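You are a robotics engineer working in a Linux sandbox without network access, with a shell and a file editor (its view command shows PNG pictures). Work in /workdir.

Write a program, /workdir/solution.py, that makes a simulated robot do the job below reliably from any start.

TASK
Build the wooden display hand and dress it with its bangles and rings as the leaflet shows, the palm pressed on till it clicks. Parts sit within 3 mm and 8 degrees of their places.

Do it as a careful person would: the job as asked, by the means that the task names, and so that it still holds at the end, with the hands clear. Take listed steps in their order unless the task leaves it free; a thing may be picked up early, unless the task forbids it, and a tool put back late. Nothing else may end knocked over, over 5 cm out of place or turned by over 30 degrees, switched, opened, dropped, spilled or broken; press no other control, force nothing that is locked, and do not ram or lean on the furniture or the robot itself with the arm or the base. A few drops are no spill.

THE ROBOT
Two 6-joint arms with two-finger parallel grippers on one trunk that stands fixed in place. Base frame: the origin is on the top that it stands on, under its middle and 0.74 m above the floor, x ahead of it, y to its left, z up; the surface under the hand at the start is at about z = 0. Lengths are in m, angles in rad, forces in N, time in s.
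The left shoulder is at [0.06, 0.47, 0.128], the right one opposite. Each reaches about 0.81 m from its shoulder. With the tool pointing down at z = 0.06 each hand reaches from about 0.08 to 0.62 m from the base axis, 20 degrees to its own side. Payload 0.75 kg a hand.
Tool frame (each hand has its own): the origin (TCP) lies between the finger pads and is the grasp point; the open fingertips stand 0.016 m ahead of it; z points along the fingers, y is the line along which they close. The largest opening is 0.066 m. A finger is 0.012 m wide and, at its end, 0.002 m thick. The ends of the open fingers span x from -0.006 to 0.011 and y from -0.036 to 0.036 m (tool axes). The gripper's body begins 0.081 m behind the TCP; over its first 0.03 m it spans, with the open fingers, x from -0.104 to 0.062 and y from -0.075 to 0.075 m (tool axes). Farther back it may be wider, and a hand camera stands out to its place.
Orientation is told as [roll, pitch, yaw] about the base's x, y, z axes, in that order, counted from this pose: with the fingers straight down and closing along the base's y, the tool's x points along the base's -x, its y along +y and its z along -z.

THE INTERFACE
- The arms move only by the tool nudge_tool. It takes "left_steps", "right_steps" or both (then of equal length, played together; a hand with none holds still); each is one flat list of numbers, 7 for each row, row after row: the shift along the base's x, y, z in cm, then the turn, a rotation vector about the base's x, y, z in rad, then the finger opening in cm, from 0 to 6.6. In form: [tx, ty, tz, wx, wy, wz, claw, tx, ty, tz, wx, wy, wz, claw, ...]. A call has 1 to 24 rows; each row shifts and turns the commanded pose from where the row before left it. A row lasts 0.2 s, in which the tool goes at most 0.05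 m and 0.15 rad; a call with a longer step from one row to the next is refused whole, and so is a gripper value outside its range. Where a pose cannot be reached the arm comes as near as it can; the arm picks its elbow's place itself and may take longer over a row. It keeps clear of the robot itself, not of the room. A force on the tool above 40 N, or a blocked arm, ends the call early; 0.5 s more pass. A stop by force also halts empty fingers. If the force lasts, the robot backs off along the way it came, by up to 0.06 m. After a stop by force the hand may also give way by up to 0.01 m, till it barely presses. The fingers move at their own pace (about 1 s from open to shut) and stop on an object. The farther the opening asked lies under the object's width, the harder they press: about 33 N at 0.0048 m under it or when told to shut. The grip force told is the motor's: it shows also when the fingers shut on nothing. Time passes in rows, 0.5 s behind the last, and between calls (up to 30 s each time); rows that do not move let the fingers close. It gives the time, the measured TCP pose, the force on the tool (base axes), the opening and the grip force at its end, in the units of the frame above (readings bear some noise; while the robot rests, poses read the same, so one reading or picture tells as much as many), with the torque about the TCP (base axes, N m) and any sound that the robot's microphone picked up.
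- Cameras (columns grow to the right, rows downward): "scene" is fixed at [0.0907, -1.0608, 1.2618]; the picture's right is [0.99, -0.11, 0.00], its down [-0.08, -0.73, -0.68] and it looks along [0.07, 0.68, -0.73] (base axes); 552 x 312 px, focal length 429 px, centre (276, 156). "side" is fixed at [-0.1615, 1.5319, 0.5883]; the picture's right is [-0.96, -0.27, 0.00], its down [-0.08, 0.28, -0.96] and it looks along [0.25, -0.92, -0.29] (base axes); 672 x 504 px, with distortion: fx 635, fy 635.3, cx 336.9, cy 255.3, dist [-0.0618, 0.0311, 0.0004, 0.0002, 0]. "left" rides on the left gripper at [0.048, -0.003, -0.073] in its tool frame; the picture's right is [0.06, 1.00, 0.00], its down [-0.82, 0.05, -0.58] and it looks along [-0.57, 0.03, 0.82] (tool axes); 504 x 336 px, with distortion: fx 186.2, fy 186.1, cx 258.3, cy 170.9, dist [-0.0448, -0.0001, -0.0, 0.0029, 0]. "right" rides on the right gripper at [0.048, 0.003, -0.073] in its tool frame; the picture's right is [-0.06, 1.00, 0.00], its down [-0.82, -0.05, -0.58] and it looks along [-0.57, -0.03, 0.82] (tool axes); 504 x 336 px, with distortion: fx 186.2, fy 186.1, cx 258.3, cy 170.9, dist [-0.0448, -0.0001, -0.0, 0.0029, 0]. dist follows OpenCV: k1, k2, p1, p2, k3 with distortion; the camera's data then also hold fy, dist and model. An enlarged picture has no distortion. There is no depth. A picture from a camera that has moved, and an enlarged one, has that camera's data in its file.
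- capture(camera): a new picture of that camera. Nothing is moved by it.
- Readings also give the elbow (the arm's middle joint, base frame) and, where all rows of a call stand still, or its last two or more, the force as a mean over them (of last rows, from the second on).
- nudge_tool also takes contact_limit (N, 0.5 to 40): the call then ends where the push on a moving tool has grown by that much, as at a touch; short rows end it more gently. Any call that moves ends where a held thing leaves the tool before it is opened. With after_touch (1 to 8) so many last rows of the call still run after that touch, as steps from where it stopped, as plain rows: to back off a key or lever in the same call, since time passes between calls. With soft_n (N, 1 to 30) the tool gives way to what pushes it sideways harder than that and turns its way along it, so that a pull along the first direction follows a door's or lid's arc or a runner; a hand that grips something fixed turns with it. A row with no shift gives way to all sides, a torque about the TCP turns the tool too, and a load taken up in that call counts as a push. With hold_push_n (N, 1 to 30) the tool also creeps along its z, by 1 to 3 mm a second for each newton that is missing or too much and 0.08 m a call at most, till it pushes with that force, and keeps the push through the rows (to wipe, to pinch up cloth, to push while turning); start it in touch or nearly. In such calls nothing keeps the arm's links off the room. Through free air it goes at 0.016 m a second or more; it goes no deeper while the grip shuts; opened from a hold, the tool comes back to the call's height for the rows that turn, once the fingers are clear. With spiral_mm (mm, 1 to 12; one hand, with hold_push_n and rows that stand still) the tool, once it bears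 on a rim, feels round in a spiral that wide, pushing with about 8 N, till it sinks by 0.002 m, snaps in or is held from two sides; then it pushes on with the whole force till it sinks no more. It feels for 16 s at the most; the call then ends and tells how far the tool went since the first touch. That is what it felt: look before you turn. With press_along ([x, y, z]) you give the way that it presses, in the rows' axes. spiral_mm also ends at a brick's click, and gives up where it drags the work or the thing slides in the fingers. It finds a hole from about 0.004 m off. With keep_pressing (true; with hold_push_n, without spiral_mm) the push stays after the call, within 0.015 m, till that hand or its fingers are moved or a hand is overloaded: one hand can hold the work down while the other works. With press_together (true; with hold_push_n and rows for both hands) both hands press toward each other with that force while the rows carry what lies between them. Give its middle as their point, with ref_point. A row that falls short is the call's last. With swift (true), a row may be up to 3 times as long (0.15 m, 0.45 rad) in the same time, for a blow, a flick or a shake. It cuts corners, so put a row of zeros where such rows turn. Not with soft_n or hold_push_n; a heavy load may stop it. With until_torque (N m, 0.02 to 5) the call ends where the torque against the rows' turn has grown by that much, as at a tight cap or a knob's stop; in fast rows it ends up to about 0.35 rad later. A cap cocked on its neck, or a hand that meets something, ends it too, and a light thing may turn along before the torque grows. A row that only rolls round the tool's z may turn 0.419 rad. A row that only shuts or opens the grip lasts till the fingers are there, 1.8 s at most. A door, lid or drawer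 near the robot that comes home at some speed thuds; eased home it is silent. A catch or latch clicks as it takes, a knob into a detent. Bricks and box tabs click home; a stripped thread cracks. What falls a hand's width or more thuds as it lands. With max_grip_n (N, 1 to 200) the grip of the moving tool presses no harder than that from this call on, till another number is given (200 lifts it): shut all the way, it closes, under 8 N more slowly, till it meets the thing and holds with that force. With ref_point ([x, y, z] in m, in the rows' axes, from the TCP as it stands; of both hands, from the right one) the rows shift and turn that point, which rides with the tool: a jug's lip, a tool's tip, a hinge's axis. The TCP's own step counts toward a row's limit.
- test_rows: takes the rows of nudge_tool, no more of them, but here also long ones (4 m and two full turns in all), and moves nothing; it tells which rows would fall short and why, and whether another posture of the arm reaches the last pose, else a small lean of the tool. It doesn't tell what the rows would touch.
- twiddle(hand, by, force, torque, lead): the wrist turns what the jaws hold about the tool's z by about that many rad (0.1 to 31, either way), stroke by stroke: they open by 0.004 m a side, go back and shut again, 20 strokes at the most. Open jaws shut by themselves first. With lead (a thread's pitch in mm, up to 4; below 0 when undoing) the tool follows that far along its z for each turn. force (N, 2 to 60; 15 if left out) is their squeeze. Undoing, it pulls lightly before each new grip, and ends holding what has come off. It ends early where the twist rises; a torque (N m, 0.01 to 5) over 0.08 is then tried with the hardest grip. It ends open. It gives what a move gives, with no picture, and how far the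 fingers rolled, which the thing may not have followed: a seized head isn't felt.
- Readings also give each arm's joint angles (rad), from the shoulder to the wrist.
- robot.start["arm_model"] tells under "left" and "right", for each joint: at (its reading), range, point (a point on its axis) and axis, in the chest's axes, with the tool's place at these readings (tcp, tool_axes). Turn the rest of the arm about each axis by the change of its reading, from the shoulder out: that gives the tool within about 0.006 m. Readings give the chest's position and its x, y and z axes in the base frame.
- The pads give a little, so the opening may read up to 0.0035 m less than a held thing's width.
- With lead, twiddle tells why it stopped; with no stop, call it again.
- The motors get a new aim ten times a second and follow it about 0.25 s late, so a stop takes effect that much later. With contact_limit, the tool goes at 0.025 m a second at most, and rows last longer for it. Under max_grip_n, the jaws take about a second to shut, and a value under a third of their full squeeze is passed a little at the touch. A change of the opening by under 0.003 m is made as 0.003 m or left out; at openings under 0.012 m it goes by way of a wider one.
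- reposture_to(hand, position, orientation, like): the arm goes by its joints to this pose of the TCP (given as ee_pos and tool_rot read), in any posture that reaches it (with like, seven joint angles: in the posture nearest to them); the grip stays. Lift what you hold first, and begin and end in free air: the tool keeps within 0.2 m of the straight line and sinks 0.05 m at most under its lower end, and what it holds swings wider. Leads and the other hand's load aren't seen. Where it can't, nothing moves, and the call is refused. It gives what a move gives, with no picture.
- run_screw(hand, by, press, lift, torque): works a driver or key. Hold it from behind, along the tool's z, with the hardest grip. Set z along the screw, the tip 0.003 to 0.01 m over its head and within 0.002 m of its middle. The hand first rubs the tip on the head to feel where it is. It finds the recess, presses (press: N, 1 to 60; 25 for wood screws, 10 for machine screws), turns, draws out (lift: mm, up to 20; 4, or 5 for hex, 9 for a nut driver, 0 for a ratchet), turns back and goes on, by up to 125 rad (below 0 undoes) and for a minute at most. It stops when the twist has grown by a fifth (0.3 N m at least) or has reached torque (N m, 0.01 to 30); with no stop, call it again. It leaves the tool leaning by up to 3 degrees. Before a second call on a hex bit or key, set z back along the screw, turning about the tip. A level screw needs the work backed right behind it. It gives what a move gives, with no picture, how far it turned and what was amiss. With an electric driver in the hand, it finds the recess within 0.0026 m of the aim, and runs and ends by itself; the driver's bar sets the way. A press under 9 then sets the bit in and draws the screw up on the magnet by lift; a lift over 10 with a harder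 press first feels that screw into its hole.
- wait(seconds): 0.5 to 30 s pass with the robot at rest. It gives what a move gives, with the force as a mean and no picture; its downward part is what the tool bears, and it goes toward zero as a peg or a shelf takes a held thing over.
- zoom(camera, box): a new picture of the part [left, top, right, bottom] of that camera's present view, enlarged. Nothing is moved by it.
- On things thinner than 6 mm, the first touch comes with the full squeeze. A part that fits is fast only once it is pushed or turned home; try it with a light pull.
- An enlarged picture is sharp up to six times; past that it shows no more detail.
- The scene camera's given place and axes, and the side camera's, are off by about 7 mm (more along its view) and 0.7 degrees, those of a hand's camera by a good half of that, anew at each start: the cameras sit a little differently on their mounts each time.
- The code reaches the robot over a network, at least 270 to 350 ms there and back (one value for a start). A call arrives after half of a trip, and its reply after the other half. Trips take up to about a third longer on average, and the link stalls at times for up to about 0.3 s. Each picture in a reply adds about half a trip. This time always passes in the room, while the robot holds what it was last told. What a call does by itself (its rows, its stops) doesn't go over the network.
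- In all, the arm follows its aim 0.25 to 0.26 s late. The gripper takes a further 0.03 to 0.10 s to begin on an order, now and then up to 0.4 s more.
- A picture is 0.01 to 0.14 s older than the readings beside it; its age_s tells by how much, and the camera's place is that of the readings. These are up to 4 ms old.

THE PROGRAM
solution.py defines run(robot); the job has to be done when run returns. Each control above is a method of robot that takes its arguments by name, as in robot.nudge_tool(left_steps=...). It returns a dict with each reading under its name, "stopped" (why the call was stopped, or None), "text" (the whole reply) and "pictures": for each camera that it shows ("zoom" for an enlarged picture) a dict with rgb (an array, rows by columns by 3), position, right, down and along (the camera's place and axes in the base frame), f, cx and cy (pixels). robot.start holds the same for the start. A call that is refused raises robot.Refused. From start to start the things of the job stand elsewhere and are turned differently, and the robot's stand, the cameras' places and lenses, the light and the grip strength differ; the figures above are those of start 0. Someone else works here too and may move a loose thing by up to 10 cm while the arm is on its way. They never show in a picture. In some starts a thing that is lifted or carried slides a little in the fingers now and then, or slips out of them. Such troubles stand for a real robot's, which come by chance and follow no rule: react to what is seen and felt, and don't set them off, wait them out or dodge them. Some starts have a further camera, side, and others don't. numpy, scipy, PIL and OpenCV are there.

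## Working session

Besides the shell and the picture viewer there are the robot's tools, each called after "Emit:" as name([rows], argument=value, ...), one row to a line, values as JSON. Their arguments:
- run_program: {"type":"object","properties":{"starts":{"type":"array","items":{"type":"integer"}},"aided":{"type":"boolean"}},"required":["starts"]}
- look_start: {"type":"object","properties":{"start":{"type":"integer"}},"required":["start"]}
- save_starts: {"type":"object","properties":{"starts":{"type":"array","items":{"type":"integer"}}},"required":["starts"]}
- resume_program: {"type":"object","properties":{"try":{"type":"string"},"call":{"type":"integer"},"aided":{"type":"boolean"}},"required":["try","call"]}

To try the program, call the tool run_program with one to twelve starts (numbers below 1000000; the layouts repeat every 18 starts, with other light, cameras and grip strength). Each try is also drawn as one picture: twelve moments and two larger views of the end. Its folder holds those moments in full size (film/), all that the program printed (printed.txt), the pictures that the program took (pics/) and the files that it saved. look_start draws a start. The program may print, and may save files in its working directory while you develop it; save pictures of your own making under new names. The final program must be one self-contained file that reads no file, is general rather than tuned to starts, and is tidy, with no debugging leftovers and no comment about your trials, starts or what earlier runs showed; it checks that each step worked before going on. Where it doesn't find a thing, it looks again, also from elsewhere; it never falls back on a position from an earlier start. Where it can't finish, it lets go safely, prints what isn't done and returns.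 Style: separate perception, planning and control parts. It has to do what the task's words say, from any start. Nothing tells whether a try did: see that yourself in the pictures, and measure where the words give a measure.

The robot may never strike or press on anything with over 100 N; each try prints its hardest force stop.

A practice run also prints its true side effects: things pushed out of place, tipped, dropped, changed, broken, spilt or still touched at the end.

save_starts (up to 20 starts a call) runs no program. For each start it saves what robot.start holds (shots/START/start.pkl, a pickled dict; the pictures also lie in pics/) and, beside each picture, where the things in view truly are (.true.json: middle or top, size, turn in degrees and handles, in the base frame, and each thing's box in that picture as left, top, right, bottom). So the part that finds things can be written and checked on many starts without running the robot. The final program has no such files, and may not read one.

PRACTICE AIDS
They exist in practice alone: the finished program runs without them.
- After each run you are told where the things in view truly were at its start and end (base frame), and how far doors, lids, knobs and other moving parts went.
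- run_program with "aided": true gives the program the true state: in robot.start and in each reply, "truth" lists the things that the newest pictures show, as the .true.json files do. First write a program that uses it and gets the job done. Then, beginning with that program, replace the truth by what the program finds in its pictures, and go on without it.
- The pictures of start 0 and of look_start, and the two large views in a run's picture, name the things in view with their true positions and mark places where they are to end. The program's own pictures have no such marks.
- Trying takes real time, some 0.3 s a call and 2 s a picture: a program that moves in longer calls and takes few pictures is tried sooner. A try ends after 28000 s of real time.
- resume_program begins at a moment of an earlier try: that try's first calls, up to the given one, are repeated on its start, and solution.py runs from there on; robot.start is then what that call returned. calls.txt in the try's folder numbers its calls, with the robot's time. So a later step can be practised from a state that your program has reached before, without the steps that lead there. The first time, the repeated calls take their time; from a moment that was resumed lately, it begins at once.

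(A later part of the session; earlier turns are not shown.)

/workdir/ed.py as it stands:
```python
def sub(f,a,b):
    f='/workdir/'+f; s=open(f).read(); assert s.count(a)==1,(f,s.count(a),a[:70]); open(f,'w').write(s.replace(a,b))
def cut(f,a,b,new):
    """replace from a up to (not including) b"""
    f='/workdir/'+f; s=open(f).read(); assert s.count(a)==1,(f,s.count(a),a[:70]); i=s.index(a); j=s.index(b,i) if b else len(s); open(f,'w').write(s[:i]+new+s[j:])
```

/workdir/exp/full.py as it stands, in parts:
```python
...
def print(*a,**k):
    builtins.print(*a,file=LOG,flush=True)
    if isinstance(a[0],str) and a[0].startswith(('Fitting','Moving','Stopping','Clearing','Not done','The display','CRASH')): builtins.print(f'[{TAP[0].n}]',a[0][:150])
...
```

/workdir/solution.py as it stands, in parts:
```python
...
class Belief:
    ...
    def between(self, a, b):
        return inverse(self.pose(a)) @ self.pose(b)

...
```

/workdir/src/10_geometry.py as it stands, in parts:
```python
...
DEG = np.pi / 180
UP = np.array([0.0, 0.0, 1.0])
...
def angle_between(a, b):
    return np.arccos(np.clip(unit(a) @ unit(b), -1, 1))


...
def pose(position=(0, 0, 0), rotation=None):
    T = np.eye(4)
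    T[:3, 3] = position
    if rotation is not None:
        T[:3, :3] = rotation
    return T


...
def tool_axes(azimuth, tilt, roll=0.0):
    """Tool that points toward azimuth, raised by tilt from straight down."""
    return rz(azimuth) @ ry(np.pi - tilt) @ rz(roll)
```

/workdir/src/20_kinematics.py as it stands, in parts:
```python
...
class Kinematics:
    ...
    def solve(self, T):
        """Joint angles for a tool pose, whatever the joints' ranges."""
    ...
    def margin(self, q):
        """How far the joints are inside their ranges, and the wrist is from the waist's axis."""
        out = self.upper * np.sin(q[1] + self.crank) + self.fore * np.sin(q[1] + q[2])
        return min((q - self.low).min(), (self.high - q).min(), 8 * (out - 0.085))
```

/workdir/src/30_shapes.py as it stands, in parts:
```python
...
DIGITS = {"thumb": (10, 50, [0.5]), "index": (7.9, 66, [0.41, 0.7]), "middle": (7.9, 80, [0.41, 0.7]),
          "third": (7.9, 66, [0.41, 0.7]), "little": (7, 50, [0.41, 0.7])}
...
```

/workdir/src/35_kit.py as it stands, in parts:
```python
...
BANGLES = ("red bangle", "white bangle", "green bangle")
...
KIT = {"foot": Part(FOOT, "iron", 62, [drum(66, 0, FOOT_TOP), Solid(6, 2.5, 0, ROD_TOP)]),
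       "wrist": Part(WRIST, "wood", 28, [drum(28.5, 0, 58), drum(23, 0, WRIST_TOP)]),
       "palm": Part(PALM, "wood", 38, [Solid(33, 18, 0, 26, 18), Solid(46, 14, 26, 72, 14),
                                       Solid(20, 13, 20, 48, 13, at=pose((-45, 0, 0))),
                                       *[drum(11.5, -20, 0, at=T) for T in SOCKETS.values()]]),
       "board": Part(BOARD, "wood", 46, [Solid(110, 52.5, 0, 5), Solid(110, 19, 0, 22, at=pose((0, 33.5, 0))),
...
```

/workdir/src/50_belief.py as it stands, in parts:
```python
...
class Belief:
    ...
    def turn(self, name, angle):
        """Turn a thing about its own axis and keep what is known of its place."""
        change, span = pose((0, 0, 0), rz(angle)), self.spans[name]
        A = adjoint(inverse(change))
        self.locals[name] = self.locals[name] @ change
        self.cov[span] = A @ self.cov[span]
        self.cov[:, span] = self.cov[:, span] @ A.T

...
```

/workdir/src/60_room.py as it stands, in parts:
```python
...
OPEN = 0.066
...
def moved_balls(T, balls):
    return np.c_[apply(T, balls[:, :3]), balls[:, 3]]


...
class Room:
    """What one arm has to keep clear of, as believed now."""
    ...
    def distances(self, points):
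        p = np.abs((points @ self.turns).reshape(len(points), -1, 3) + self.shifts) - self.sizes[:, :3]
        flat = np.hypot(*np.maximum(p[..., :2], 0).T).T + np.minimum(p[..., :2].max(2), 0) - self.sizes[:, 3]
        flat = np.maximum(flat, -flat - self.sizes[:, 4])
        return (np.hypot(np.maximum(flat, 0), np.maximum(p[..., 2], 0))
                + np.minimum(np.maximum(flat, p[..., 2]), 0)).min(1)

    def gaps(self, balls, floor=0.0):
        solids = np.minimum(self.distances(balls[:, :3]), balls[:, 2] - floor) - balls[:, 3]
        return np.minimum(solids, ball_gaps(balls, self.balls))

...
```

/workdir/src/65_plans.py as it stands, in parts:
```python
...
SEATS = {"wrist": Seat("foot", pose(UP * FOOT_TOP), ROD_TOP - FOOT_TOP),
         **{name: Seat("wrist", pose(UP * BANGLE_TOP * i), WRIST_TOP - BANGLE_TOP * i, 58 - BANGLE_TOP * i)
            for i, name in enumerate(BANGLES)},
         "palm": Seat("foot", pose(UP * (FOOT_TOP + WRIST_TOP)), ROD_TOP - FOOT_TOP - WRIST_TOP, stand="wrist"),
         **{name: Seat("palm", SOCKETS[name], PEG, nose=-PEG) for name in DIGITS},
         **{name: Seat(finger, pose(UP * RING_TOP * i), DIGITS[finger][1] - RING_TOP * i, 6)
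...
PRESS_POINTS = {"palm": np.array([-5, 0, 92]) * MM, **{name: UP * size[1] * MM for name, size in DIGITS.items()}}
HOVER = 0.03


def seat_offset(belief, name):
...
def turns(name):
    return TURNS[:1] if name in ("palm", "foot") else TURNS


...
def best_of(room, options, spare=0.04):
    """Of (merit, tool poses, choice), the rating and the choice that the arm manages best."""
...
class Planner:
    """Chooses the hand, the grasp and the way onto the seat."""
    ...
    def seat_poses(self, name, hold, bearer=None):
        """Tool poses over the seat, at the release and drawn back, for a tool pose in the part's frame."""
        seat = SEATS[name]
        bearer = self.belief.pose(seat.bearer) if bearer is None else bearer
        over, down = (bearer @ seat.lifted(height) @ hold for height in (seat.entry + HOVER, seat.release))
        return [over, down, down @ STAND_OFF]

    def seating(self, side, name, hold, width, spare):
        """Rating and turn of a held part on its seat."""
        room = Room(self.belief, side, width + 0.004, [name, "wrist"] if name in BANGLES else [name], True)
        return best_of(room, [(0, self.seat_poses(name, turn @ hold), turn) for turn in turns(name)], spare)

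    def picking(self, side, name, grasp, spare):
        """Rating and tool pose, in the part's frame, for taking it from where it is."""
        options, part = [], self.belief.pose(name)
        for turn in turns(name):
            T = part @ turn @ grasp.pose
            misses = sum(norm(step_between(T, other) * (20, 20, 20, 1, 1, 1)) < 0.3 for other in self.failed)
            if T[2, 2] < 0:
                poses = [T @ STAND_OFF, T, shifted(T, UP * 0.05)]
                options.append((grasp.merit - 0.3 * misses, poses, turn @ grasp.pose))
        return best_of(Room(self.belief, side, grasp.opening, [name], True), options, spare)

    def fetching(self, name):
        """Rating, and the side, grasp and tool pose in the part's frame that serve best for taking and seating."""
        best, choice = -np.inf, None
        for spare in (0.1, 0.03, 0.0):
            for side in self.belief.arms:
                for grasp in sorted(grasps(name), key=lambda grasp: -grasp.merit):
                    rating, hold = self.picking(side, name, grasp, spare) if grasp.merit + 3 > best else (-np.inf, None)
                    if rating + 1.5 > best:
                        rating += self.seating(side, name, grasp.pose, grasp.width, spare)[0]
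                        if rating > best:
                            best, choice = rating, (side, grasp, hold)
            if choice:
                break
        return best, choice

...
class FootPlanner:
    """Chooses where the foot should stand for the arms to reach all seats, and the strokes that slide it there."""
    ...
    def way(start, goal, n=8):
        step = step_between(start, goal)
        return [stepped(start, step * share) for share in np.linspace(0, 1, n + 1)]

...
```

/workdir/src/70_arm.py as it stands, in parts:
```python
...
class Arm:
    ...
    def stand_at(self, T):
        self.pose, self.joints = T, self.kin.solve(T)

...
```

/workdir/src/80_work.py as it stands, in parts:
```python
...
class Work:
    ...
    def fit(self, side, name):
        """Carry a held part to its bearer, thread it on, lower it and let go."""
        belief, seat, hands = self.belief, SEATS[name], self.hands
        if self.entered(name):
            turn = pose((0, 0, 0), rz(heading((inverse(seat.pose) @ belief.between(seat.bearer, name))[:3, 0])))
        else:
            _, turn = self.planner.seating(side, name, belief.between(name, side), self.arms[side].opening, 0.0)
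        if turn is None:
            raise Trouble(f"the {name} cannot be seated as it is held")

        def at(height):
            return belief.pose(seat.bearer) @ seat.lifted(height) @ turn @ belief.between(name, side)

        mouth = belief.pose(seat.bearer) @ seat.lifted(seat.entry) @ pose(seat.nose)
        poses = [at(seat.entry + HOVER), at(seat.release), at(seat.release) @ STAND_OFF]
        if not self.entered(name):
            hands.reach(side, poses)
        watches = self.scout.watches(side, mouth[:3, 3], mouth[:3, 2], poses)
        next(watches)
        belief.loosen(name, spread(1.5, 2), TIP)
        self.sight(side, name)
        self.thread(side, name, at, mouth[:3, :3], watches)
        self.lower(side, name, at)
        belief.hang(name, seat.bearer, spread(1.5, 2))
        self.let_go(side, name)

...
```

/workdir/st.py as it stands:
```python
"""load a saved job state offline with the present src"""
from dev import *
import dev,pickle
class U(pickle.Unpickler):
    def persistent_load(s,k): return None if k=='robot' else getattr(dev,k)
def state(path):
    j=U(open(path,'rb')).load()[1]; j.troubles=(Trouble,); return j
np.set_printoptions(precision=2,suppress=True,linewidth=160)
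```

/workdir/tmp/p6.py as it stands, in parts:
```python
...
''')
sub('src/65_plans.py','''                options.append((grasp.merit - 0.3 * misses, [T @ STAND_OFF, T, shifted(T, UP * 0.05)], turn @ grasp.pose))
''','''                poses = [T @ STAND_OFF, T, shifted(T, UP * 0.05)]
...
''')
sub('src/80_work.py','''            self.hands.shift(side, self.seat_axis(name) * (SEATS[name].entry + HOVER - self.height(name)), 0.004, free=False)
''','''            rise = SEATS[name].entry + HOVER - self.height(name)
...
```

```bash
cd /workdir && cat > t41.py <<'EOF'
"""planned jaw angle to the finger row, gap (mm) to the neighbouring digits and joint margin, for digits and rings"""
from st import *
import glob,sys
S={}
for d in sorted(glob.glob('runs/0[23][2569]_*')):
    fs=sorted(glob.glob(d+'/state*.pkl'),key=lambda f:int(f.split('state')[1][:-4]))
    if len(fs)>8 and int(d[5:8])>24: S[int(d.split('start')[1])%18]=fs[5]
for lay in sorted(S):
    j=state(S[lay]); B=j.belief; P=Planner(B); out=[]
    for s in j.arms:
        k=j.arms[s].kin; y=np.sign(k.shoulder[1]); j.arms[s].stand_at(pose(k.shoulder+(0.22,-0.02*y,0.15),tool_axes(-0.1*y,0))); j.arms[s].opening=OPEN; B.errors[s]=np.zeros(18)
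    for n,seat in list(SEATS.items())[5:]:
        if n not in('thumb','silver ring'):
            side,g,hold=P.fetching(n)[1]; turn=P.seating(side,n,g.pose,g.width,0.0)[1]; over,down,back=P.seat_poses(n,turn@g.pose)
            room=Room(B,side,g.width,[m for m in KIT if m not in DIGITS or m in(n,seat.bearer)],True)
            gap=min((room.distances(b[:,:3])-b[:,3]).min() for b in (moved_balls(T,room.hand) for T in FootPlanner.way(over,down,20)))
            a=np.arcsin(abs(down[:3,1]@B.pose('palm')[:3,0]))/DEG; kin=j.arms[side].kin
            out.append(f"{n[:3]} {side[0]} t{angle_between(down[:3,2],-UP)/DEG:2.0f} a{a:2.0f} g{gap*1e3:2.0f} m{min(kin.margin(kin.solve(T)) for T in (over,down,back)):.1f}")
        B.locals[n],B.parents[n]=seat.pose,seat.bearer
    print('%2d'%lay,' | '.join(out),flush=True)
EOF
python3 t41.py
```

```text
 0 ind l t30 a15 g35 m0.7 | mid l t30 a15 g 7 m0.7 | thi l t30 a15 g 7 m0.8 | lit l t30 a30 g 5 m0.8 | gol l t30 a 0 g 6 m0.5 | blu l t20 a 0 g 8 m0.5
 1 ind l t30 a30 g34 m0.8 | mid l t30 a30 g 5 m0.8 | thi l t30 a30 g 5 m0.8 | lit l t30 a30 g 5 m0.8 | gol l t30 a 0 g 6 m0.6 | blu l t20 a 0 g 8 m0.5
 2 ind l t45 a15 g36 m0.6 | mid r t30 a 0 g 3 m0.8 | thi l t30 a15 g 7 m0.4 | lit l t30 a15 g 7 m0.6 | gol r t20 a15 g10 m0.7 | blu l t40 a 0 g 7 m0.6
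 3 ind l t31 anan g32 m0.7 | mid l t31 a30 g 5 m0.6 | thi l t31 a30 g 5 m0.6 | lit l t31 a30 g 5 m0.6 | gol l t20 a15 g10 m0.4 | blu l t11 a 0 g10 m0.3
 4 ind l t30 a45 g33 m0.8 | mid l t30 a30 g 5 m0.9 | thi l t30 a30 g 5 m0.8 | lit l t30 a30 g 5 m0.8 | gol l t20 a 0 g 7 m0.5 | blu l t20 a 0 g 8 m0.5
 5 ind l t30 a 0 g37 m0.3 | mid l t30 a 0 g10 m0.4 | thi l t30 a15 g 7 m0.6 | lit l t30 a15 g 7 m0.8 | gol r t29 a30 g 7 m0.7 | blu l t30 a 0 g 7 m0.6
 6 ind l t31 a90 g32 m0.7 | mid l t31 a30 g 5 m0.6 | thi l t31 a30 g 5 m0.6 | lit l t31 a30 g 5 m0.6 | gol l t20 a15 g10 m0.4 | blu l t11 a 0 g10 m0.3
 7 ind l t30 a90 g32 m0.8 | mid l t30 a30 g 5 m0.4 | thi r t30 a30 g 5 m0.9 | lit l t30 a30 g 5 m0.4 | gol l t30 a30 g 7 m0.6 | blu l t30 a 0 g 6 m0.2
 8 ind l t30 a 0 g37 m0.4 | mid l t30 a 0 g10 m0.5 | thi l t30 a 0 g10 m0.7 | lit l t30 a 0 g10 m0.8 | gol r t40 a15 g 9 m0.8 | blu l t30 a 0 g 7 m0.6
10 ind l t30 a60 g33 m0.8 | mid l t30 a30 g 5 m0.8 | thi l t30 a30 g 5 m0.9 | lit l t30 a30 g 5 m0.9 | gol r t40 a15 g 9 m0.3 | blu l t19 a 0 g 8 m0.4
11 ind l t45 a30 g34 m0.5 | mid l t30 a30 g 5 m0.3 | thi l t30 a30 g 5 m0.5 | lit l t30 a30 g 5 m0.7 | gol r t30 a45 g 4 m0.5 | blu l t40 a 0 g 7 m0.5
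12 ind l t30 a15 g35 m0.4 | mid l t30 a15 g 7 m0.5 | thi l t30 a15 g 7 m0.7 | lit l t30 a15 g 7 m0.8 | gol l t40 a 0 g 6 m0.6 | blu l t30 a 0 g 7 m0.6
14 ind l t31 a60 g33 m0.7 | mid l t31 a30 g 5 m0.8 | thi l t31 a30 g 5 m0.8 | lit l t31 a30 g 5 m0.8 | gol l t30 a45 g 4 m0.4 | blu l t20 a 0 g 8 m0.4
16 ind l t45 a30 g34 m0.5 | mid l t45 a30 g 5 m0.6 | thi l t30 a30 g 5 m0.3 | lit l t30 a30 g 5 m0.5 | gol r t40 a15 g 9 m0.5 | blu l t40 a 0 g 7 m0.4
17 ind l t30 a60 g33 m0.8 | mid l t30 a30 g 5 m0.7 | thi l t30 a30 g 5 m0.8 | lit l t30 a30 g 5 m0.8 | gol l t30 a45 g 4 m0.4 | blu l t20 a 0 g 8 m0.3/workdir/t41.py:17: RuntimeWarning: invalid value encountered in arcsin
  a=np.arcsin(abs(down[:3,1]@B.pose('palm')[:3,0]))/DEG; kin=j.arms[side].kin
```

```bash
cd /workdir && python3 - <<'EOF'
from ed import *
cut('src/65_plans.py','    def seating(','    def picking(','''    def seating(self, side, name, hold, width, spare):
        """Rating and turn of a held part on its seat. The jaws should keep well away from the other fingers."""
        room = Room(self.belief, side, width + 0.004, [name, "wrist"] if name in BANGLES else [name], True)
        neighbours = Room(self.belief, side, width, {*KIT} - {*DIGITS} | {name, SEATS[name].bearer}, True)
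        options = []
        for turn in turns(name):
            poses = self.seat_poses(name, turn @ hold)
            gap = neighbours.gaps(moved_balls(poses[1], neighbours.hand)).min()
            options.append((-3 * max(1 - gap / FINGER_GAP, 0) ** 2, poses, turn))
        return best_of(room, options, spare)

''')
sub('src/65_plans.py','HOVER = 0.03\n','HOVER = 0.03\nFINGER_GAP = 0.012\n')
sub('t41.py',"np.arcsin(abs(down[:3,1]@B.pose('palm')[:3,0]))","np.arcsin(min(1,abs(down[:3,1]@B.pose('palm')[:3,0])))")
EOF
time python3 t41.py
```

```text
 0 ind l t30 a15 g35 m0.7 | mid l t30 a 0 g10 m0.7 | thi l t30 a 0 g10 m0.9 | lit l t30 a 0 g10 m0.8 | gol l t30 a 0 g 6 m0.5 | blu l t20 a 0 g 8 m0.5
 1 ind l t30 a30 g34 m0.8 | mid l t30 a 0 g10 m0.7 | thi l t30 a 0 g10 m0.8 | lit l t30 a 0 g10 m0.9 | gol r t50 a 0 g13 m0.4 | blu l t20 a 0 g 8 m0.5
 2 ind l t45 a15 g36 m0.6 | mid l t45 a 0 g10 m0.6 | thi l t30 a 0 g10 m0.4 | lit l t30 a 0 g10 m0.6 | gol r t20 a 0 g13 m0.6 | blu l t40 a 0 g 7 m0.6
 3 ind l t31 a90 g32 m0.7 | mid l t31 a 0 g10 m0.3 | thi l t31 a 0 g10 m0.3 | lit l t31 a 0 g10 m0.3 | gol l t20 a15 g10 m0.4 | blu l t11 a 0 g10 m0.3
 4 ind l t30 a45 g33 m0.8 | mid l t30 a 0 g10 m0.7 | thi l t30 a 0 g10 m0.7 | lit l t30 a 0 g10 m0.7 | gol l t10 a 0 g 8 m0.3 | blu l t20 a 0 g 8 m0.5
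 5 ind l t30 a 0 g37 m0.3 | mid l t30 a 0 g10 m0.4 | thi l t30 a 0 g10 m0.7 | lit l t30 a 0 g10 m0.8 | gol r t30 a 0 g14 m0.8 | blu l t30 a 0 g 7 m0.6
 6 ind l t31 a90 g32 m0.7 | mid l t31 a 0 g10 m0.3 | thi l t31 a 0 g10 m0.3 | lit l t31 a 0 g10 m0.3 | gol l t20 a15 g10 m0.4 | blu l t11 a 0 g10 m0.3
 7 ind l t30 a90 g32 m0.8 | mid l t30 a30 g 5 m0.4 | thi r t30 a 0 g10 m0.6 | lit l t30 a30 g 5 m0.4 | gol l t20 a15 g10 m0.3 | blu l t20 a 0 g 7 m0.1
 8 ind l t30 a 0 g37 m0.4 | mid l t30 a 0 g10 m0.5 | thi l t30 a 0 g10 m0.7 | lit l t30 a 0 g10 m0.8 | gol r t40 a 0 g14 m0.7 | blu l t20 a 0 g 8 m0.3
10 ind l t30 a60 g33 m0.8 | mid l t29 a 0 g10 m0.5 | thi l t29 a 0 g10 m0.6 | lit l t29 a 0 g10 m0.6 | gol r t40 a15 g 9 m0.3 | blu l t19 a 0 g 8 m0.4
11 ind l t45 a30 g34 m0.5 | mid l t45 a 0 g10 m0.6 | thi l t30 a 0 g10 m0.4 | lit l t30 a 0 g10 m0.5 | gol r t30 a30 g 7 m0.3 | blu l t40 a 0 g 7 m0.5
12 ind l t30 a15 g35 m0.4 | mid l t30 a 0 g10 m0.5 | thi l t30 a 0 g10 m0.7 | lit l t30 a 0 g10 m0.8 | gol l t40 a 0 g 6 m0.6 | blu l t30 a 0 g 7 m0.6
14 ind l t31 a60 g33 m0.7 | mid l t30 a 0 g10 m0.5 | thi l t30 a 0 g10 m0.5 | lit l t30 a 0 g10 m0.5 | gol l t20 a15 g10 m0.1 | blu l t10 a 0 g10 m0.4
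16 ind l t45 a30 g34 m0.5 | mid l t45 a 0 g10 m0.5 | thi l t45 a 0 g10 m0.6 | lit l t30 a 0 g10 m0.4 | gol r t40 a15 g 9 m0.5 | blu l t40 a 0 g 7 m0.4
17 ind l t30 a60 g33 m0.8 | mid l t30 a 0 g10 m0.4 | thi l t30 a 0 g10 m0.4 | lit l t30 a 0 g10 m0.4 | gol l t30 a30 g 7 m0.0 | blu l t20 a 0 g 8 m0.3
real	0m11.087s
user	0m10.930s
sys	0m0.150s
```

```bash
cd /workdir && python3 - <<'EOF'
from ed import *
sub('src/65_plans.py','FINGER_GAP = 0.012\n','FINGER_GAP = 0.012\nSPARES = (0.1, 0.03, 0.0)\n')
sub('src/65_plans.py','for spare in (0.1, 0.03, 0.0):','for spare in SPARES:')
sub('src/65_plans.py','''    def picking(self''','''    def turning(self, side, name):
        """The turn on its seat for a part as it is now held, if there is one."""
        hold, width = self.belief.between(name, side), self.belief.arms[side].opening
        choices = (self.seating(side, name, hold, width, spare)[1] for spare in SPARES)
        return next((turn for turn in choices if turn is not None), None)

    def picking(self''')
sub('src/80_work.py','''            _, turn = self.planner.seating(side, name, belief.between(name, side), self.arms[side].opening, 0.0)
''','''            turn = self.planner.turning(side, name)
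''')
EOF
cat > exp/probe503.py <<'EOF'
import numpy as np
from scipy.spatial.transform import Rotation
def run(robot):
    def go(rows,**k):
        return robot.nudge_tool(left_steps=[float(x) for r in rows for x in (*r,0)],**k)
    def state():
        t=robot.capture(camera='right')['truth']
        return {(x['name'][:4],round(x['centre'][0],2) if 'med' in x['name'] else ''):(round(x['centre'][2],3),x['yaw'],x['tilt']) for x in t if 'finger' in x['name']}
    r=robot.wait(seconds=0.5); print(list(state().values()))
    now=0
    for ang in (-12,0,9):
        R=Rotation.from_euler('xyz',r['left_tool_rot']).as_matrix()@np.diag([-1,1,-1])
        r=go([(0,0,0,0,0,np.radians(ang-now)/8)]*8,ref_point=list(map(float,R@(0.0041,0,0.016)))); now=ang
        for d in ((0,0),(.3,0),(0,.3),(0,-.3),(-.3,0)):
            r=go([(*d,0,0,0,0)]+[(0,0,-.35,0,0,0)]*9+[(0,)*6]); s=state()
            print(ang,d,np.round(r['left_contact_force']),r.get('heard'),[v[1:] for v in s.values()])
            if len(s)<4 or min(v[0] for v in s.values())<0.19: print('JOLT',s); return
            r=go([(0,0,.35,0,0,0)]*9+[(-d[0],-d[1],0,0,0,0)])
EOF
cp exp/probe503.py solution.py
```

```text
(no output)
```

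Emit:
resume_program(try="052_start503", call=540, aided=true)

```text
start 503: the program ran to its end; ended at 919 s after 50 calls; force stops 0; side effects: show ring gold is still touched; picture: runs/053_start503/film.png
truly, at the start (base frame, m): display foot middle [0.354, 0.035, 0.06], turned -96.0 degrees; wooden wrist middle [0.185, -0.027, 0.038], turned 49.0 degrees; resin bangle middle [0.214, -0.242, 0.008], turned -141.0 degrees; resin bangle middle [0.108, -0.124, 0.008], turned -1.0 degrees; resin bangle middle [0.396, -0.322, 0.008], turned 65.0 degrees; wooden thumb middle [0.173, 0.047, 0.032], turned 53.0 degrees; medium wooden finger middle [0.285, 0.327, 0.049], turned -105.0 degrees; long wooden finger middle [0.262, 0.244, 0.056], turned -105.0 degrees; medium wooden finger middle [0.239, 0.161, 0.049], turned -105.0 degrees; short wooden finger middle [0.274, 0.285, 0.041], turned -105.0 degrees; band ring middle [0.205, 0.259, 0.023], turned -105.0 degrees; band ring middle [0.187, 0.192, 0.023], turned -105.0 degrees; band ring middle [0.224, 0.327, 0.023], turned -105.0 degrees; wooden palm middle [0.373, -0.162, 0.015], turned 21.0 degrees; necklace case middle [0.61, -0.44, 0.053], turned -87.0 degrees; necklace case middle [0.61, -0.44, 0.018], turned -94.0 degrees
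truly, at the end (base frame, m): display foot middle [0.279, 0.041, 0.06], turned -170.0 degrees; wooden wrist middle [0.278, 0.042, 0.058], turned 65.0 degrees; resin bangle middle [0.278, 0.041, 0.028], turned 141.0 degrees; resin bangle middle [0.279, 0.041, 0.043], turned 60.0 degrees; resin bangle middle [0.279, 0.043, 0.058], turned 45.0 degrees; wooden thumb middle [0.35, 0.057, 0.172], turned -15.0 degrees; medium wooden finger middle [0.313, 0.048, 0.211], turned -84.0 degrees; long wooden finger middle [0.29, 0.044, 0.221], turned -98.0 degrees; medium wooden finger middle [0.267, 0.039, 0.211], turned -11.0 degrees; short wooden finger middle [0.248, 0.039, 0.2], turned -113.0 degrees; band ring middle [0.314, 0.048, 0.239], turned -54.0 degrees; band ring middle [0.188, 0.191, 0.023], turned -105.0 degrees; band ring middle [0.224, 0.327, 0.023], turned -105.0 degrees; wooden palm middle [0.292, 0.044, 0.141], turned -168.0 degrees; peg board middle [0.231, 0.252, 0.012], turned -105.0 degrees; leaflet middle [0.528, 0.393, 0.133], turned -96.0 degrees
[(0.211, -90.0, 0), (0.221, -93.0, 0), (0.211, -17.0, 0), (0.2, -26.0, 0)]
-12 (0, 0) [ 10. -12.   7.] None [(-93.0, 7), (-98.0, 0), (-11.0, 0), (-112.0, 1)]
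-12 (0.3, 0) [ 10. -11.   7.] None [(-89.0, 9), (-98.0, 0), (-11.0, 0), (-113.0, 0)]
-12 (0, 0.3) [ 10. -13.   6.] None [(-85.0, 6), (-98.0, 0), (-11.0, 0), (-113.0, 0)]
-12 (0, -0.3) [10. -9.  8.] None [(-86.0, 9), (-98.0, 0), (-11.0, 0), (-112.0, 0)]
-12 (-0.3, 0) [ 13. -13.   6.] None [(-84.0, 4), (-98.0, 0), (-11.0, 0), (-112.0, 0)]
0 (0, 0) [  9. -12.   6.] None [(-86.0, 5), (-98.0, 0), (-11.0, 0), (-113.0, 0)]
0 (0.3, 0) [ 8. -9.  7.] None [(-86.0, 7), (-98.0, 0), (-11.0, 0), (-112.0, 0)]
0 (0, 0.3) [  9. -12.   4.] None [(-87.0, 5), (-98.0, 0), (-11.0, 0), (-113.0, 0)]
0 (0, -0.3) [ 6. -6.  6.] None [(-91.0, 7), (-98.0, 0), (-11.0, 0), (-113.0, 0)]
0 (-0.3, 0) [ 11. -12.   5.] None [(-94.0, 1), (-98.0, 0), (-11.0, 0), (-113.0, 0)]
9 (0, 0) [ 10. -10.   5.] None [(-85.0, 6), (-98.0, 0), (-11.0, 0), (-113.0, 0)]
9 (0.3, 0) [ 5. -7.  4.] None [(-85.0, 7), (-98.0, 0), (-11.0, 0), (-112.0, 0)]
9 (0, 0.3) [  9. -12.   5.] None [(-85.0, 5), (-98.0, 0), (-11.0, 0), (-113.0, 0)]
9 (0, -0.3) [ 6. -6.  6.] None [(-85.0, 6), (-98.0, 0), (-11.0, 0), (-113.0, 0)]
9 (-0.3, 0) [ 10. -11.   5.] None [(-84.0, 0), (-98.0, 0), (-11.0, 0), (-113.0, 0)]
```

```bash
cd /workdir && cp bak/solution052.py solution.py
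```

```text
(no output)
```

```bash
cd /workdir; cat > exp/probe503.py <<'EOF'
import numpy as np
def run(robot):
    def go(rows,**k):
        return robot.nudge_tool(left_steps=[float(x) for r in rows for x in (*r,0)],**k)
    def state(r):
        t=robot.capture(camera='right')['truth']
        print(' '.join(f"{x['name'].replace('wooden ','')[:3]} {x['centre'][2]*1e3:.0f}/{x['yaw']:.0f}/{x['tilt']}" for x in t if x['centre'][2]>.135),np.round(r['left_contact_force']),r['left_opening'],r.get('heard') or '')
    state(robot.start)
    for i in range(13):
        state(go([(0,0,-.25,0,0,0)]))
EOF
cp exp/probe503.py solution.py
```

```text
(no output)
```

Emit:
resume_program(try="052_start503", call=540, aided=true)

```text
start 503: the program ran to its end; ended at 835 s after 27 calls; force stops 0; side effects: show ring gold is still touched; picture: runs/054_start503/film.png
truly, at the start (base frame, m): display foot middle [0.354, 0.035, 0.06], turned -96.0 degrees; wooden wrist middle [0.185, -0.027, 0.038], turned 49.0 degrees; resin bangle middle [0.214, -0.242, 0.008], turned -141.0 degrees; resin bangle middle [0.108, -0.124, 0.008], turned -1.0 degrees; resin bangle middle [0.396, -0.322, 0.008], turned 65.0 degrees; wooden thumb middle [0.173, 0.047, 0.032], turned 53.0 degrees; medium wooden finger middle [0.285, 0.327, 0.049], turned -105.0 degrees; long wooden finger middle [0.262, 0.244, 0.056], turned -105.0 degrees; medium wooden finger middle [0.239, 0.161, 0.049], turned -105.0 degrees; short wooden finger middle [0.274, 0.285, 0.041], turned -105.0 degrees; band ring middle [0.205, 0.259, 0.023], turned -105.0 degrees; band ring middle [0.187, 0.192, 0.023], turned -105.0 degrees; band ring middle [0.224, 0.327, 0.023], turned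 -105.0 degrees; wooden palm middle [0.373, -0.162, 0.015], turned 21.0 degrees; necklace case middle [0.61, -0.44, 0.053], turned -87.0 degrees; necklace case middle [0.61, -0.44, 0.018], turned -94.0 degrees
truly, at the end (base frame, m): display foot middle [0.278, 0.041, 0.06], turned -170.0 degrees; wooden wrist middle [0.278, 0.042, 0.058], turned 65.0 degrees; resin bangle middle [0.278, 0.041, 0.028], turned 141.0 degrees; resin bangle middle [0.279, 0.041, 0.043], turned 60.0 degrees; resin bangle middle [0.279, 0.042, 0.058], turned 45.0 degrees; wooden thumb middle [0.35, 0.057, 0.172], turned -14.0 degrees; medium wooden finger middle [0.314, 0.048, 0.211], turned -91.0 degrees; long wooden finger middle [0.29, 0.043, 0.221], turned -94.0 degrees; medium wooden finger middle [0.268, 0.039, 0.211], turned -17.0 degrees; short wooden finger middle [0.245, 0.034, 0.2], turned -33.0 degrees; band ring middle [0.315, 0.048, 0.207], turned -64.0 degrees; band ring middle [0.188, 0.191, 0.023], turned -105.0 degrees; band ring middle [0.224, 0.327, 0.023], turned -105.0 degrees; wooden palm middle [0.292, 0.044, 0.141], turned -168.0 degrees; peg board middle [0.231, 0.252, 0.012], turned -105.0 degrees; leaflet middle [0.528, 0.393, 0.133], turned -96.0 degrees
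thu 172/-14/29 med 211/-90/0 lon 221/-93/0 med 211/-17/0 sho 200/-26/0 ban 247/-63/2 pal 141/-168/0 [-6.  5. -2.] 0.0221 
thu 172/-13/29 med 211/-90/0 lon 221/-93/0 med 211/-17/0 sho 200/-25/1 ban 247/-63/2 pal 141/-168/0 [-0. -1.  4.] 0.0221 
thu 172/-14/29 med 211/-91/1 lon 221/-94/0 med 211/-17/0 sho 200/-33/0 ban 242/-63/2 pal 141/-168/0 [ 4. -4.  6.] 0.0221 
thu 172/-14/29 med 211/-91/1 lon 221/-94/0 med 211/-17/0 sho 200/-33/0 ban 240/-63/2 pal 141/-168/0 [ 2. -3.  5.] 0.0221 
thu 172/-14/29 med 211/-91/2 lon 221/-94/0 med 211/-17/0 sho 200/-33/0 ban 235/-63/3 pal 141/-168/0 [ 4. -4.  6.] 0.0221 
thu 172/-14/29 med 211/-91/2 lon 221/-94/0 med 211/-17/0 sho 200/-33/0 ban 234/-63/3 pal 141/-168/0 [ 3. -5.  6.] 0.0221 
thu 172/-14/29 med 211/-91/2 lon 221/-94/0 med 211/-17/0 sho 200/-33/0 ban 228/-63/3 pal 141/-168/0 [ 6. -6.  6.] 0.0221 
thu 172/-14/29 med 211/-91/2 lon 221/-94/0 med 211/-17/0 sho 200/-33/0 ban 226/-63/3 pal 141/-168/0 [ 6. -7.  6.] 0.0221 
thu 172/-14/29 med 211/-91/2 lon 221/-94/0 med 211/-17/0 sho 200/-33/0 ban 223/-63/3 pal 141/-168/0 [ 6. -7.  6.] 0.0221 
thu 172/-14/29 med 211/-91/3 lon 221/-94/0 med 211/-17/0 sho 200/-33/0 ban 220/-63/3 pal 141/-168/0 [ 6. -6.  4.] 0.0221 
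thu 172/-14/29 med 211/-91/3 lon 221/-94/0 med 211/-17/0 sho 200/-33/0 ban 217/-63/3 pal 141/-168/0 [ 8. -8.  7.] 0.0221 
thu 172/-14/29 med 211/-91/3 lon 221/-94/0 med 211/-17/0 sho 200/-33/0 ban 214/-63/3 pal 141/-168/0 [ 6. -8.  4.] 0.0221 
thu 172/-14/29 med 211/-91/4 lon 221/-94/0 med 211/-17/0 sho 200/-33/0 ban 212/-63/3 pal 141/-168/0 [ 7. -7.  5.] 0.0221 
thu 172/-14/29 med 211/-91/4 lon 221/-94/0 med 211/-17/0 sho 200/-33/0 ban 207/-64/3 pal 141/-168/0 [ 7. -9.  5.] 0.0221
```

```bash
cd /workdir && cp bak/solution052.py solution.py
```

```text
(no output)
```

```bash
cd /workdir; cat > exp/probe503.py <<'EOF'
import numpy as np
def run(robot):
    def go(rows,**k):
        return robot.nudge_tool(left_steps=[float(x) for r in rows for x in (*r,0)],**k)
    last=[None]
    def state(tag):
        t=robot.capture(camera='right')['truth']
        f=[x for x in t if 'finger' in x['name'] or 'thumb' in x['name']]; ring=[x for x in t if 'ring' in x['name'] and x['centre'][2]>.1][0]
        if len(f)<5 or min(x['centre'][2] for x in f)<.16: print(tag,'EJECTED'); raise SystemExit
        y=np.array([x['yaw'] for x in f]); d=0*y if last[0] is None else (y-last[0]+180)%360-180; last[0]=y
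        return f"z{ring['centre'][2]*1e3:.0f} t{f[1]['tilt']} spin {np.abs(d[[0,2,3,4]]).max():.0f}"
    state('')
    robot.wait(seconds=2); print('wait',state(''))
    try:
        go([(0,0,.3,0,0,0)]); print('up',state(''))
        for d in [(0,0)]*3+[(.25*np.cos(a),.25*np.sin(a)) for a in np.arange(16)*np.pi/4]:
            go([(*d,0,0,0,0)]+[(0,0,-.35,0,0,0)]*5); a=state(d)
            go([(0,0,.35,0,0,0)]*5+[(-d[0],-d[1],0,0,0,0)]); print(np.round(d,2),a,'|',state(d))
    except SystemExit: pass
EOF
cp exp/probe503.py solution.py
```

```text
(no output)
```

Emit:
resume_program(try="052_start503", call=540, aided=true)

```text
start 503: the program ran to its end; ended at 915 s after 81 calls; force stops 0; side effects: show ring gold is still touched; picture: runs/055_start503/film.png
truly, at the start (base frame, m): display foot middle [0.354, 0.035, 0.06], turned -96.0 degrees; wooden wrist middle [0.185, -0.027, 0.038], turned 49.0 degrees; resin bangle middle [0.214, -0.242, 0.008], turned -141.0 degrees; resin bangle middle [0.108, -0.124, 0.008], turned -1.0 degrees; resin bangle middle [0.396, -0.322, 0.008], turned 65.0 degrees; wooden thumb middle [0.173, 0.047, 0.032], turned 53.0 degrees; medium wooden finger middle [0.285, 0.327, 0.049], turned -105.0 degrees; long wooden finger middle [0.262, 0.244, 0.056], turned -105.0 degrees; medium wooden finger middle [0.239, 0.161, 0.049], turned -105.0 degrees; short wooden finger middle [0.274, 0.285, 0.041], turned -105.0 degrees; band ring middle [0.205, 0.259, 0.023], turned -105.0 degrees; band ring middle [0.187, 0.192, 0.023], turned -105.0 degrees; band ring middle [0.224, 0.327, 0.023], turned -105.0 degrees; wooden palm middle [0.373, -0.162, 0.015], turned 21.0 degrees; necklace case middle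 [0.61, -0.44, 0.053], turned -87.0 degrees; necklace case middle [0.61, -0.44, 0.018], turned -94.0 degrees
truly, at the end (base frame, m): display foot middle [0.281, 0.04, 0.06], turned -171.0 degrees; wooden wrist middle [0.281, 0.04, 0.058], turned 65.0 degrees; resin bangle middle [0.281, 0.04, 0.028], turned 140.0 degrees; resin bangle middle [0.281, 0.04, 0.043], turned 60.0 degrees; resin bangle middle [0.28, 0.04, 0.058], turned 46.0 degrees; wooden thumb middle [0.352, 0.054, 0.172], turned 142.0 degrees; medium wooden finger middle [0.315, 0.047, 0.211], turned -66.0 degrees; long wooden finger middle [0.292, 0.043, 0.221], turned -51.0 degrees; medium wooden finger middle [0.269, 0.038, 0.211], turned -83.0 degrees; short wooden finger middle [0.247, 0.033, 0.2], turned 68.0 degrees; band ring middle [0.316, 0.047, 0.245], turned -63.0 degrees; band ring middle [0.188, 0.191, 0.023], turned -105.0 degrees; band ring middle [0.224, 0.327, 0.023], turned -105.0 degrees; wooden palm middle [0.294, 0.043, 0.141], turned -169.0 degrees; peg board middle [0.231, 0.252, 0.012], turned -105.0 degrees; leaflet middle [0.528, 0.393, 0.133], turned -96.0 degrees
wait z247 t0 spin 0
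up z249 t1 spin 109
[0 0] z228 t0 spin 80 | z246 t0 spin 1
[0 0] z229 t0 spin 0 | z246 t1 spin 0
[0 0] z228 t0 spin 0 | z246 t1 spin 0
[0.25 0.  ] z231 t2 spin 0 | z246 t1 spin 0
[0.18 0.18] z226 t3 spin 0 | z244 t2 spin 0
[0.   0.25] z221 t4 spin 0 | z244 t2 spin 0
[-0.18  0.18] z222 t3 spin 0 | z246 t1 spin 0
[-0.25  0.  ] z223 t1 spin 0 | z246 t0 spin 0
[-0.18 -0.18] z227 t0 spin 0 | z246 t0 spin 0
[-0.   -0.25] z229 t1 spin 0 | z246 t0 spin 0
[ 0.18 -0.18] z229 t1 spin 0 | z245 t0 spin 0
[ 0.25 -0.  ] z228 t2 spin 0 | z245 t2 spin 0
[0.18 0.18] z225 t3 spin 0 | z241 t2 spin 0
[0.   0.25] z222 t3 spin 0 | z244 t1 spin 0
[-0.18  0.18] z219 t3 spin 0 | z245 t1 spin 0
[-0.25  0.  ] z223 t1 spin 0 | z243 t0 spin 0
[-0.18 -0.18] z225 t0 spin 0 | z246 t0 spin 0
[-0.   -0.25] z228 t1 spin 0 | z246 t0 spin 0
[ 0.18 -0.18] z228 t2 spin 0 | z245 t0 spin 0
```

```bash
cd /workdir && cp bak/solution052.py solution.py
```

```text
(no output)
```

```bash
cd /workdir; cat > exp/probe503.py <<'EOF'
import numpy as np
def run(robot):
    def go(rows,**k):
        return robot.nudge_tool(left_steps=[float(x) for r in rows for x in (*r,0)],**k)
    last=[None]
    def state(r):
        t=robot.capture(camera='right')['truth']
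        f=[x for x in t if 'finger' in x['name'] or 'thumb' in x['name']]; ring=[x for x in t if 'ring' in x['name'] and x['centre'][2]>.1][0]
        if len(f)<5 or min(x['centre'][2] for x in f)<.16: print('EJECTED'); raise SystemExit
        y=np.array([x['yaw'] for x in f]); d=0*y if last[0] is None else (y-last[0]+180)%360-180; last[0]=y
        s=np.abs(d[[0,2,3,4]]).max(); o=(np.array(ring['centre'])-f[2]['centre'])*1e3
        return ring['centre'][2]*1e3, f"{ring['centre'][2]*1e3:.0f}"+(f"[spin {s:.0f} t{f[1]['tilt']} o {o[0]:.0f},{o[1]:.0f} op {r['left_opening']*1e3:.1f}]" if s>2 else ''),o
    print(state(robot.start))
    out=[]
    try:
        for k in range(8):
            out=[]
            for way in (1,-1):
                for i in range(12):
                    z,s,o=state(go([(0,0,way*(.5 if i==0 and (k or way<0) else .22),0,0,0)])); out.append(s)
                    if z>=252 if way>0 else z<=244: break
            print(' '.join(out),o[:2].round())
    except SystemExit: print(out)
EOF
cp exp/probe503.py solution.py
```

```text
(no output)
```

Emit:
resume_program(try="052_start503", call=540, aided=true)

```text
start 503: the program ran to its end; ended at 898 s after 111 calls; force stops 0; side effects: show ring gold is still touched; picture: runs/056_start503/film.png
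truly, at the start (base frame, m): display foot middle [0.354, 0.035, 0.06], turned -96.0 degrees; wooden wrist middle [0.185, -0.027, 0.038], turned 49.0 degrees; resin bangle middle [0.214, -0.242, 0.008], turned -141.0 degrees; resin bangle middle [0.108, -0.124, 0.008], turned -1.0 degrees; resin bangle middle [0.396, -0.322, 0.008], turned 65.0 degrees; wooden thumb middle [0.173, 0.047, 0.032], turned 53.0 degrees; medium wooden finger middle [0.285, 0.327, 0.049], turned -105.0 degrees; long wooden finger middle [0.262, 0.244, 0.056], turned -105.0 degrees; medium wooden finger middle [0.239, 0.161, 0.049], turned -105.0 degrees; short wooden finger middle [0.274, 0.285, 0.041], turned -105.0 degrees; band ring middle [0.205, 0.259, 0.023], turned -105.0 degrees; band ring middle [0.187, 0.192, 0.023], turned -105.0 degrees; band ring middle [0.224, 0.327, 0.023], turned -105.0 degrees; wooden palm middle [0.373, -0.162, 0.015], turned 21.0 degrees; necklace case middle [0.61, -0.44, 0.053], turned -87.0 degrees; necklace case middle [0.61, -0.44, 0.018], turned -94.0 degrees
truly, at the end (base frame, m): display foot middle [0.279, 0.041, 0.06], turned -170.0 degrees; wooden wrist middle [0.279, 0.041, 0.058], turned 65.0 degrees; resin bangle middle [0.279, 0.042, 0.028], turned 141.0 degrees; resin bangle middle [0.279, 0.041, 0.043], turned 60.0 degrees; resin bangle middle [0.279, 0.041, 0.058], turned 44.0 degrees; wooden thumb middle [0.351, 0.055, 0.172], turned -111.0 degrees; medium wooden finger middle [0.314, 0.048, 0.211], turned -88.0 degrees; long wooden finger middle [0.29, 0.043, 0.221], turned -23.0 degrees; medium wooden finger middle [0.268, 0.038, 0.211], turned -3.0 degrees; short wooden finger middle [0.245, 0.034, 0.2], turned 122.0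 degrees; band ring middle [0.316, 0.048, 0.241], turned -63.0 degrees; band ring middle [0.188, 0.191, 0.023], turned -105.0 degrees; band ring middle [0.224, 0.327, 0.023], turned -105.0 degrees; wooden palm middle [0.293, 0.044, 0.141], turned -168.0 degrees; peg board middle [0.231, 0.252, 0.012], turned -105.0 degrees; leaflet middle [0.528, 0.393, 0.133], turned -96.0 degrees
(247.0, '247', array([25.,  5., 26.]))
248[spin 27 t3 o 26,5 op 22.1] 248[spin 121 t0 o 23,6 op 22.1] 251 253 251 247 244 [25.  5.]
246 248 252 249 246 243 [26.  5.]
243 248 252 250 245 242 [26.  5.]
243 246 251 255 250 248 245 243 [26.  5.]
246 249 252 249 245 241 [26.  5.]
244 248 250 254 251 247 245 242 [26.  5.]
245 247 252 248 246 243 [26.  4.]
243 247 249 254 251 248 245 241 [26.  5.]
```

```bash
cd /workdir && cp bak/solution052.py solution.py
```

```text
(no output)
```

```bash
cd /workdir && cmp solution.py bak/solution052.py && echo same && wc solution.py && ls && ls runs | tail -12 && diff -r src bak/src052
```

```text
same
  2423  13897 119336 solution.py
__pycache__
bak
bias.py
build.sh
dev.py
ed.py
ends.py
exp
lg.sh
mont.py
p1.py
p2.py
p3.py
pat.py
pics
pix.py
runs
shapefit.py
shots
slides.sh
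solution.py
src
st.py
start0
t1.py
t10.py
t11.py
t12.py
t13.py
t14.py
t15.py
t16.py
t17.py
t18.py
t19.py
t2.py
t20.py
t21.py
t22.py
t23.py
t24.py
t25.py
t26.py
t27.py
t28.py
t29.py
t3.py
t30.py
t4.py
t40.py
t41.py
t5.py
t6.py
t7.py
t8.py
t9.py
tmp
truth_all.py
052_start504
052_start505
052_start512
052_start513
052_start514
052_start515
052_start516
052_start517
053_start503
054_start503
055_start503
056_start503
diff -r src/65_plans.py bak/src052/65_plans.py
71,72d70
< FINGER_GAP = 0.012
< SPARES = (0.1, 0.03, 0.0)
124c122
<         """Rating and turn of a held part on its seat. The jaws should keep well away from the other fingers."""
---
>         """Rating and turn of a held part on its seat."""
126,138c124
<         neighbours = Room(self.belief, side, width, {*KIT} - {*DIGITS} | {name, SEATS[name].bearer}, True)
<         options = []
<         for turn in turns(name):
<             poses = self.seat_poses(name, turn @ hold)
<             gap = neighbours.gaps(moved_balls(poses[1], neighbours.hand)).min()
<             options.append((-3 * max(1 - gap / FINGER_GAP, 0) ** 2, poses, turn))
<         return best_of(room, options, spare)
< 
<     def turning(self, side, name):
<         """The turn on its seat for a part as it is now held, if there is one."""
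<         hold, width = self.belief.between(name, side), self.belief.arms[side].opening
<         choices = (self.seating(side, name, hold, width, spare)[1] for spare in SPARES)
<         return next((turn for turn in choices if turn is not None), None)
---
>         return best_of(room, [(0, self.seat_poses(name, turn @ hold), turn) for turn in turns(name)], spare)
154c140
<         for spare in SPARES:
---
>         for spare in (0.1, 0.03, 0.0):
diff -r src/80_work.py bak/src052/80_work.py
140c140
<             turn = self.planner.turning(side, name)
---
>             _, turn = self.planner.seating(side, name, belief.between(name, side), self.arms[side].opening, 0.0)
```

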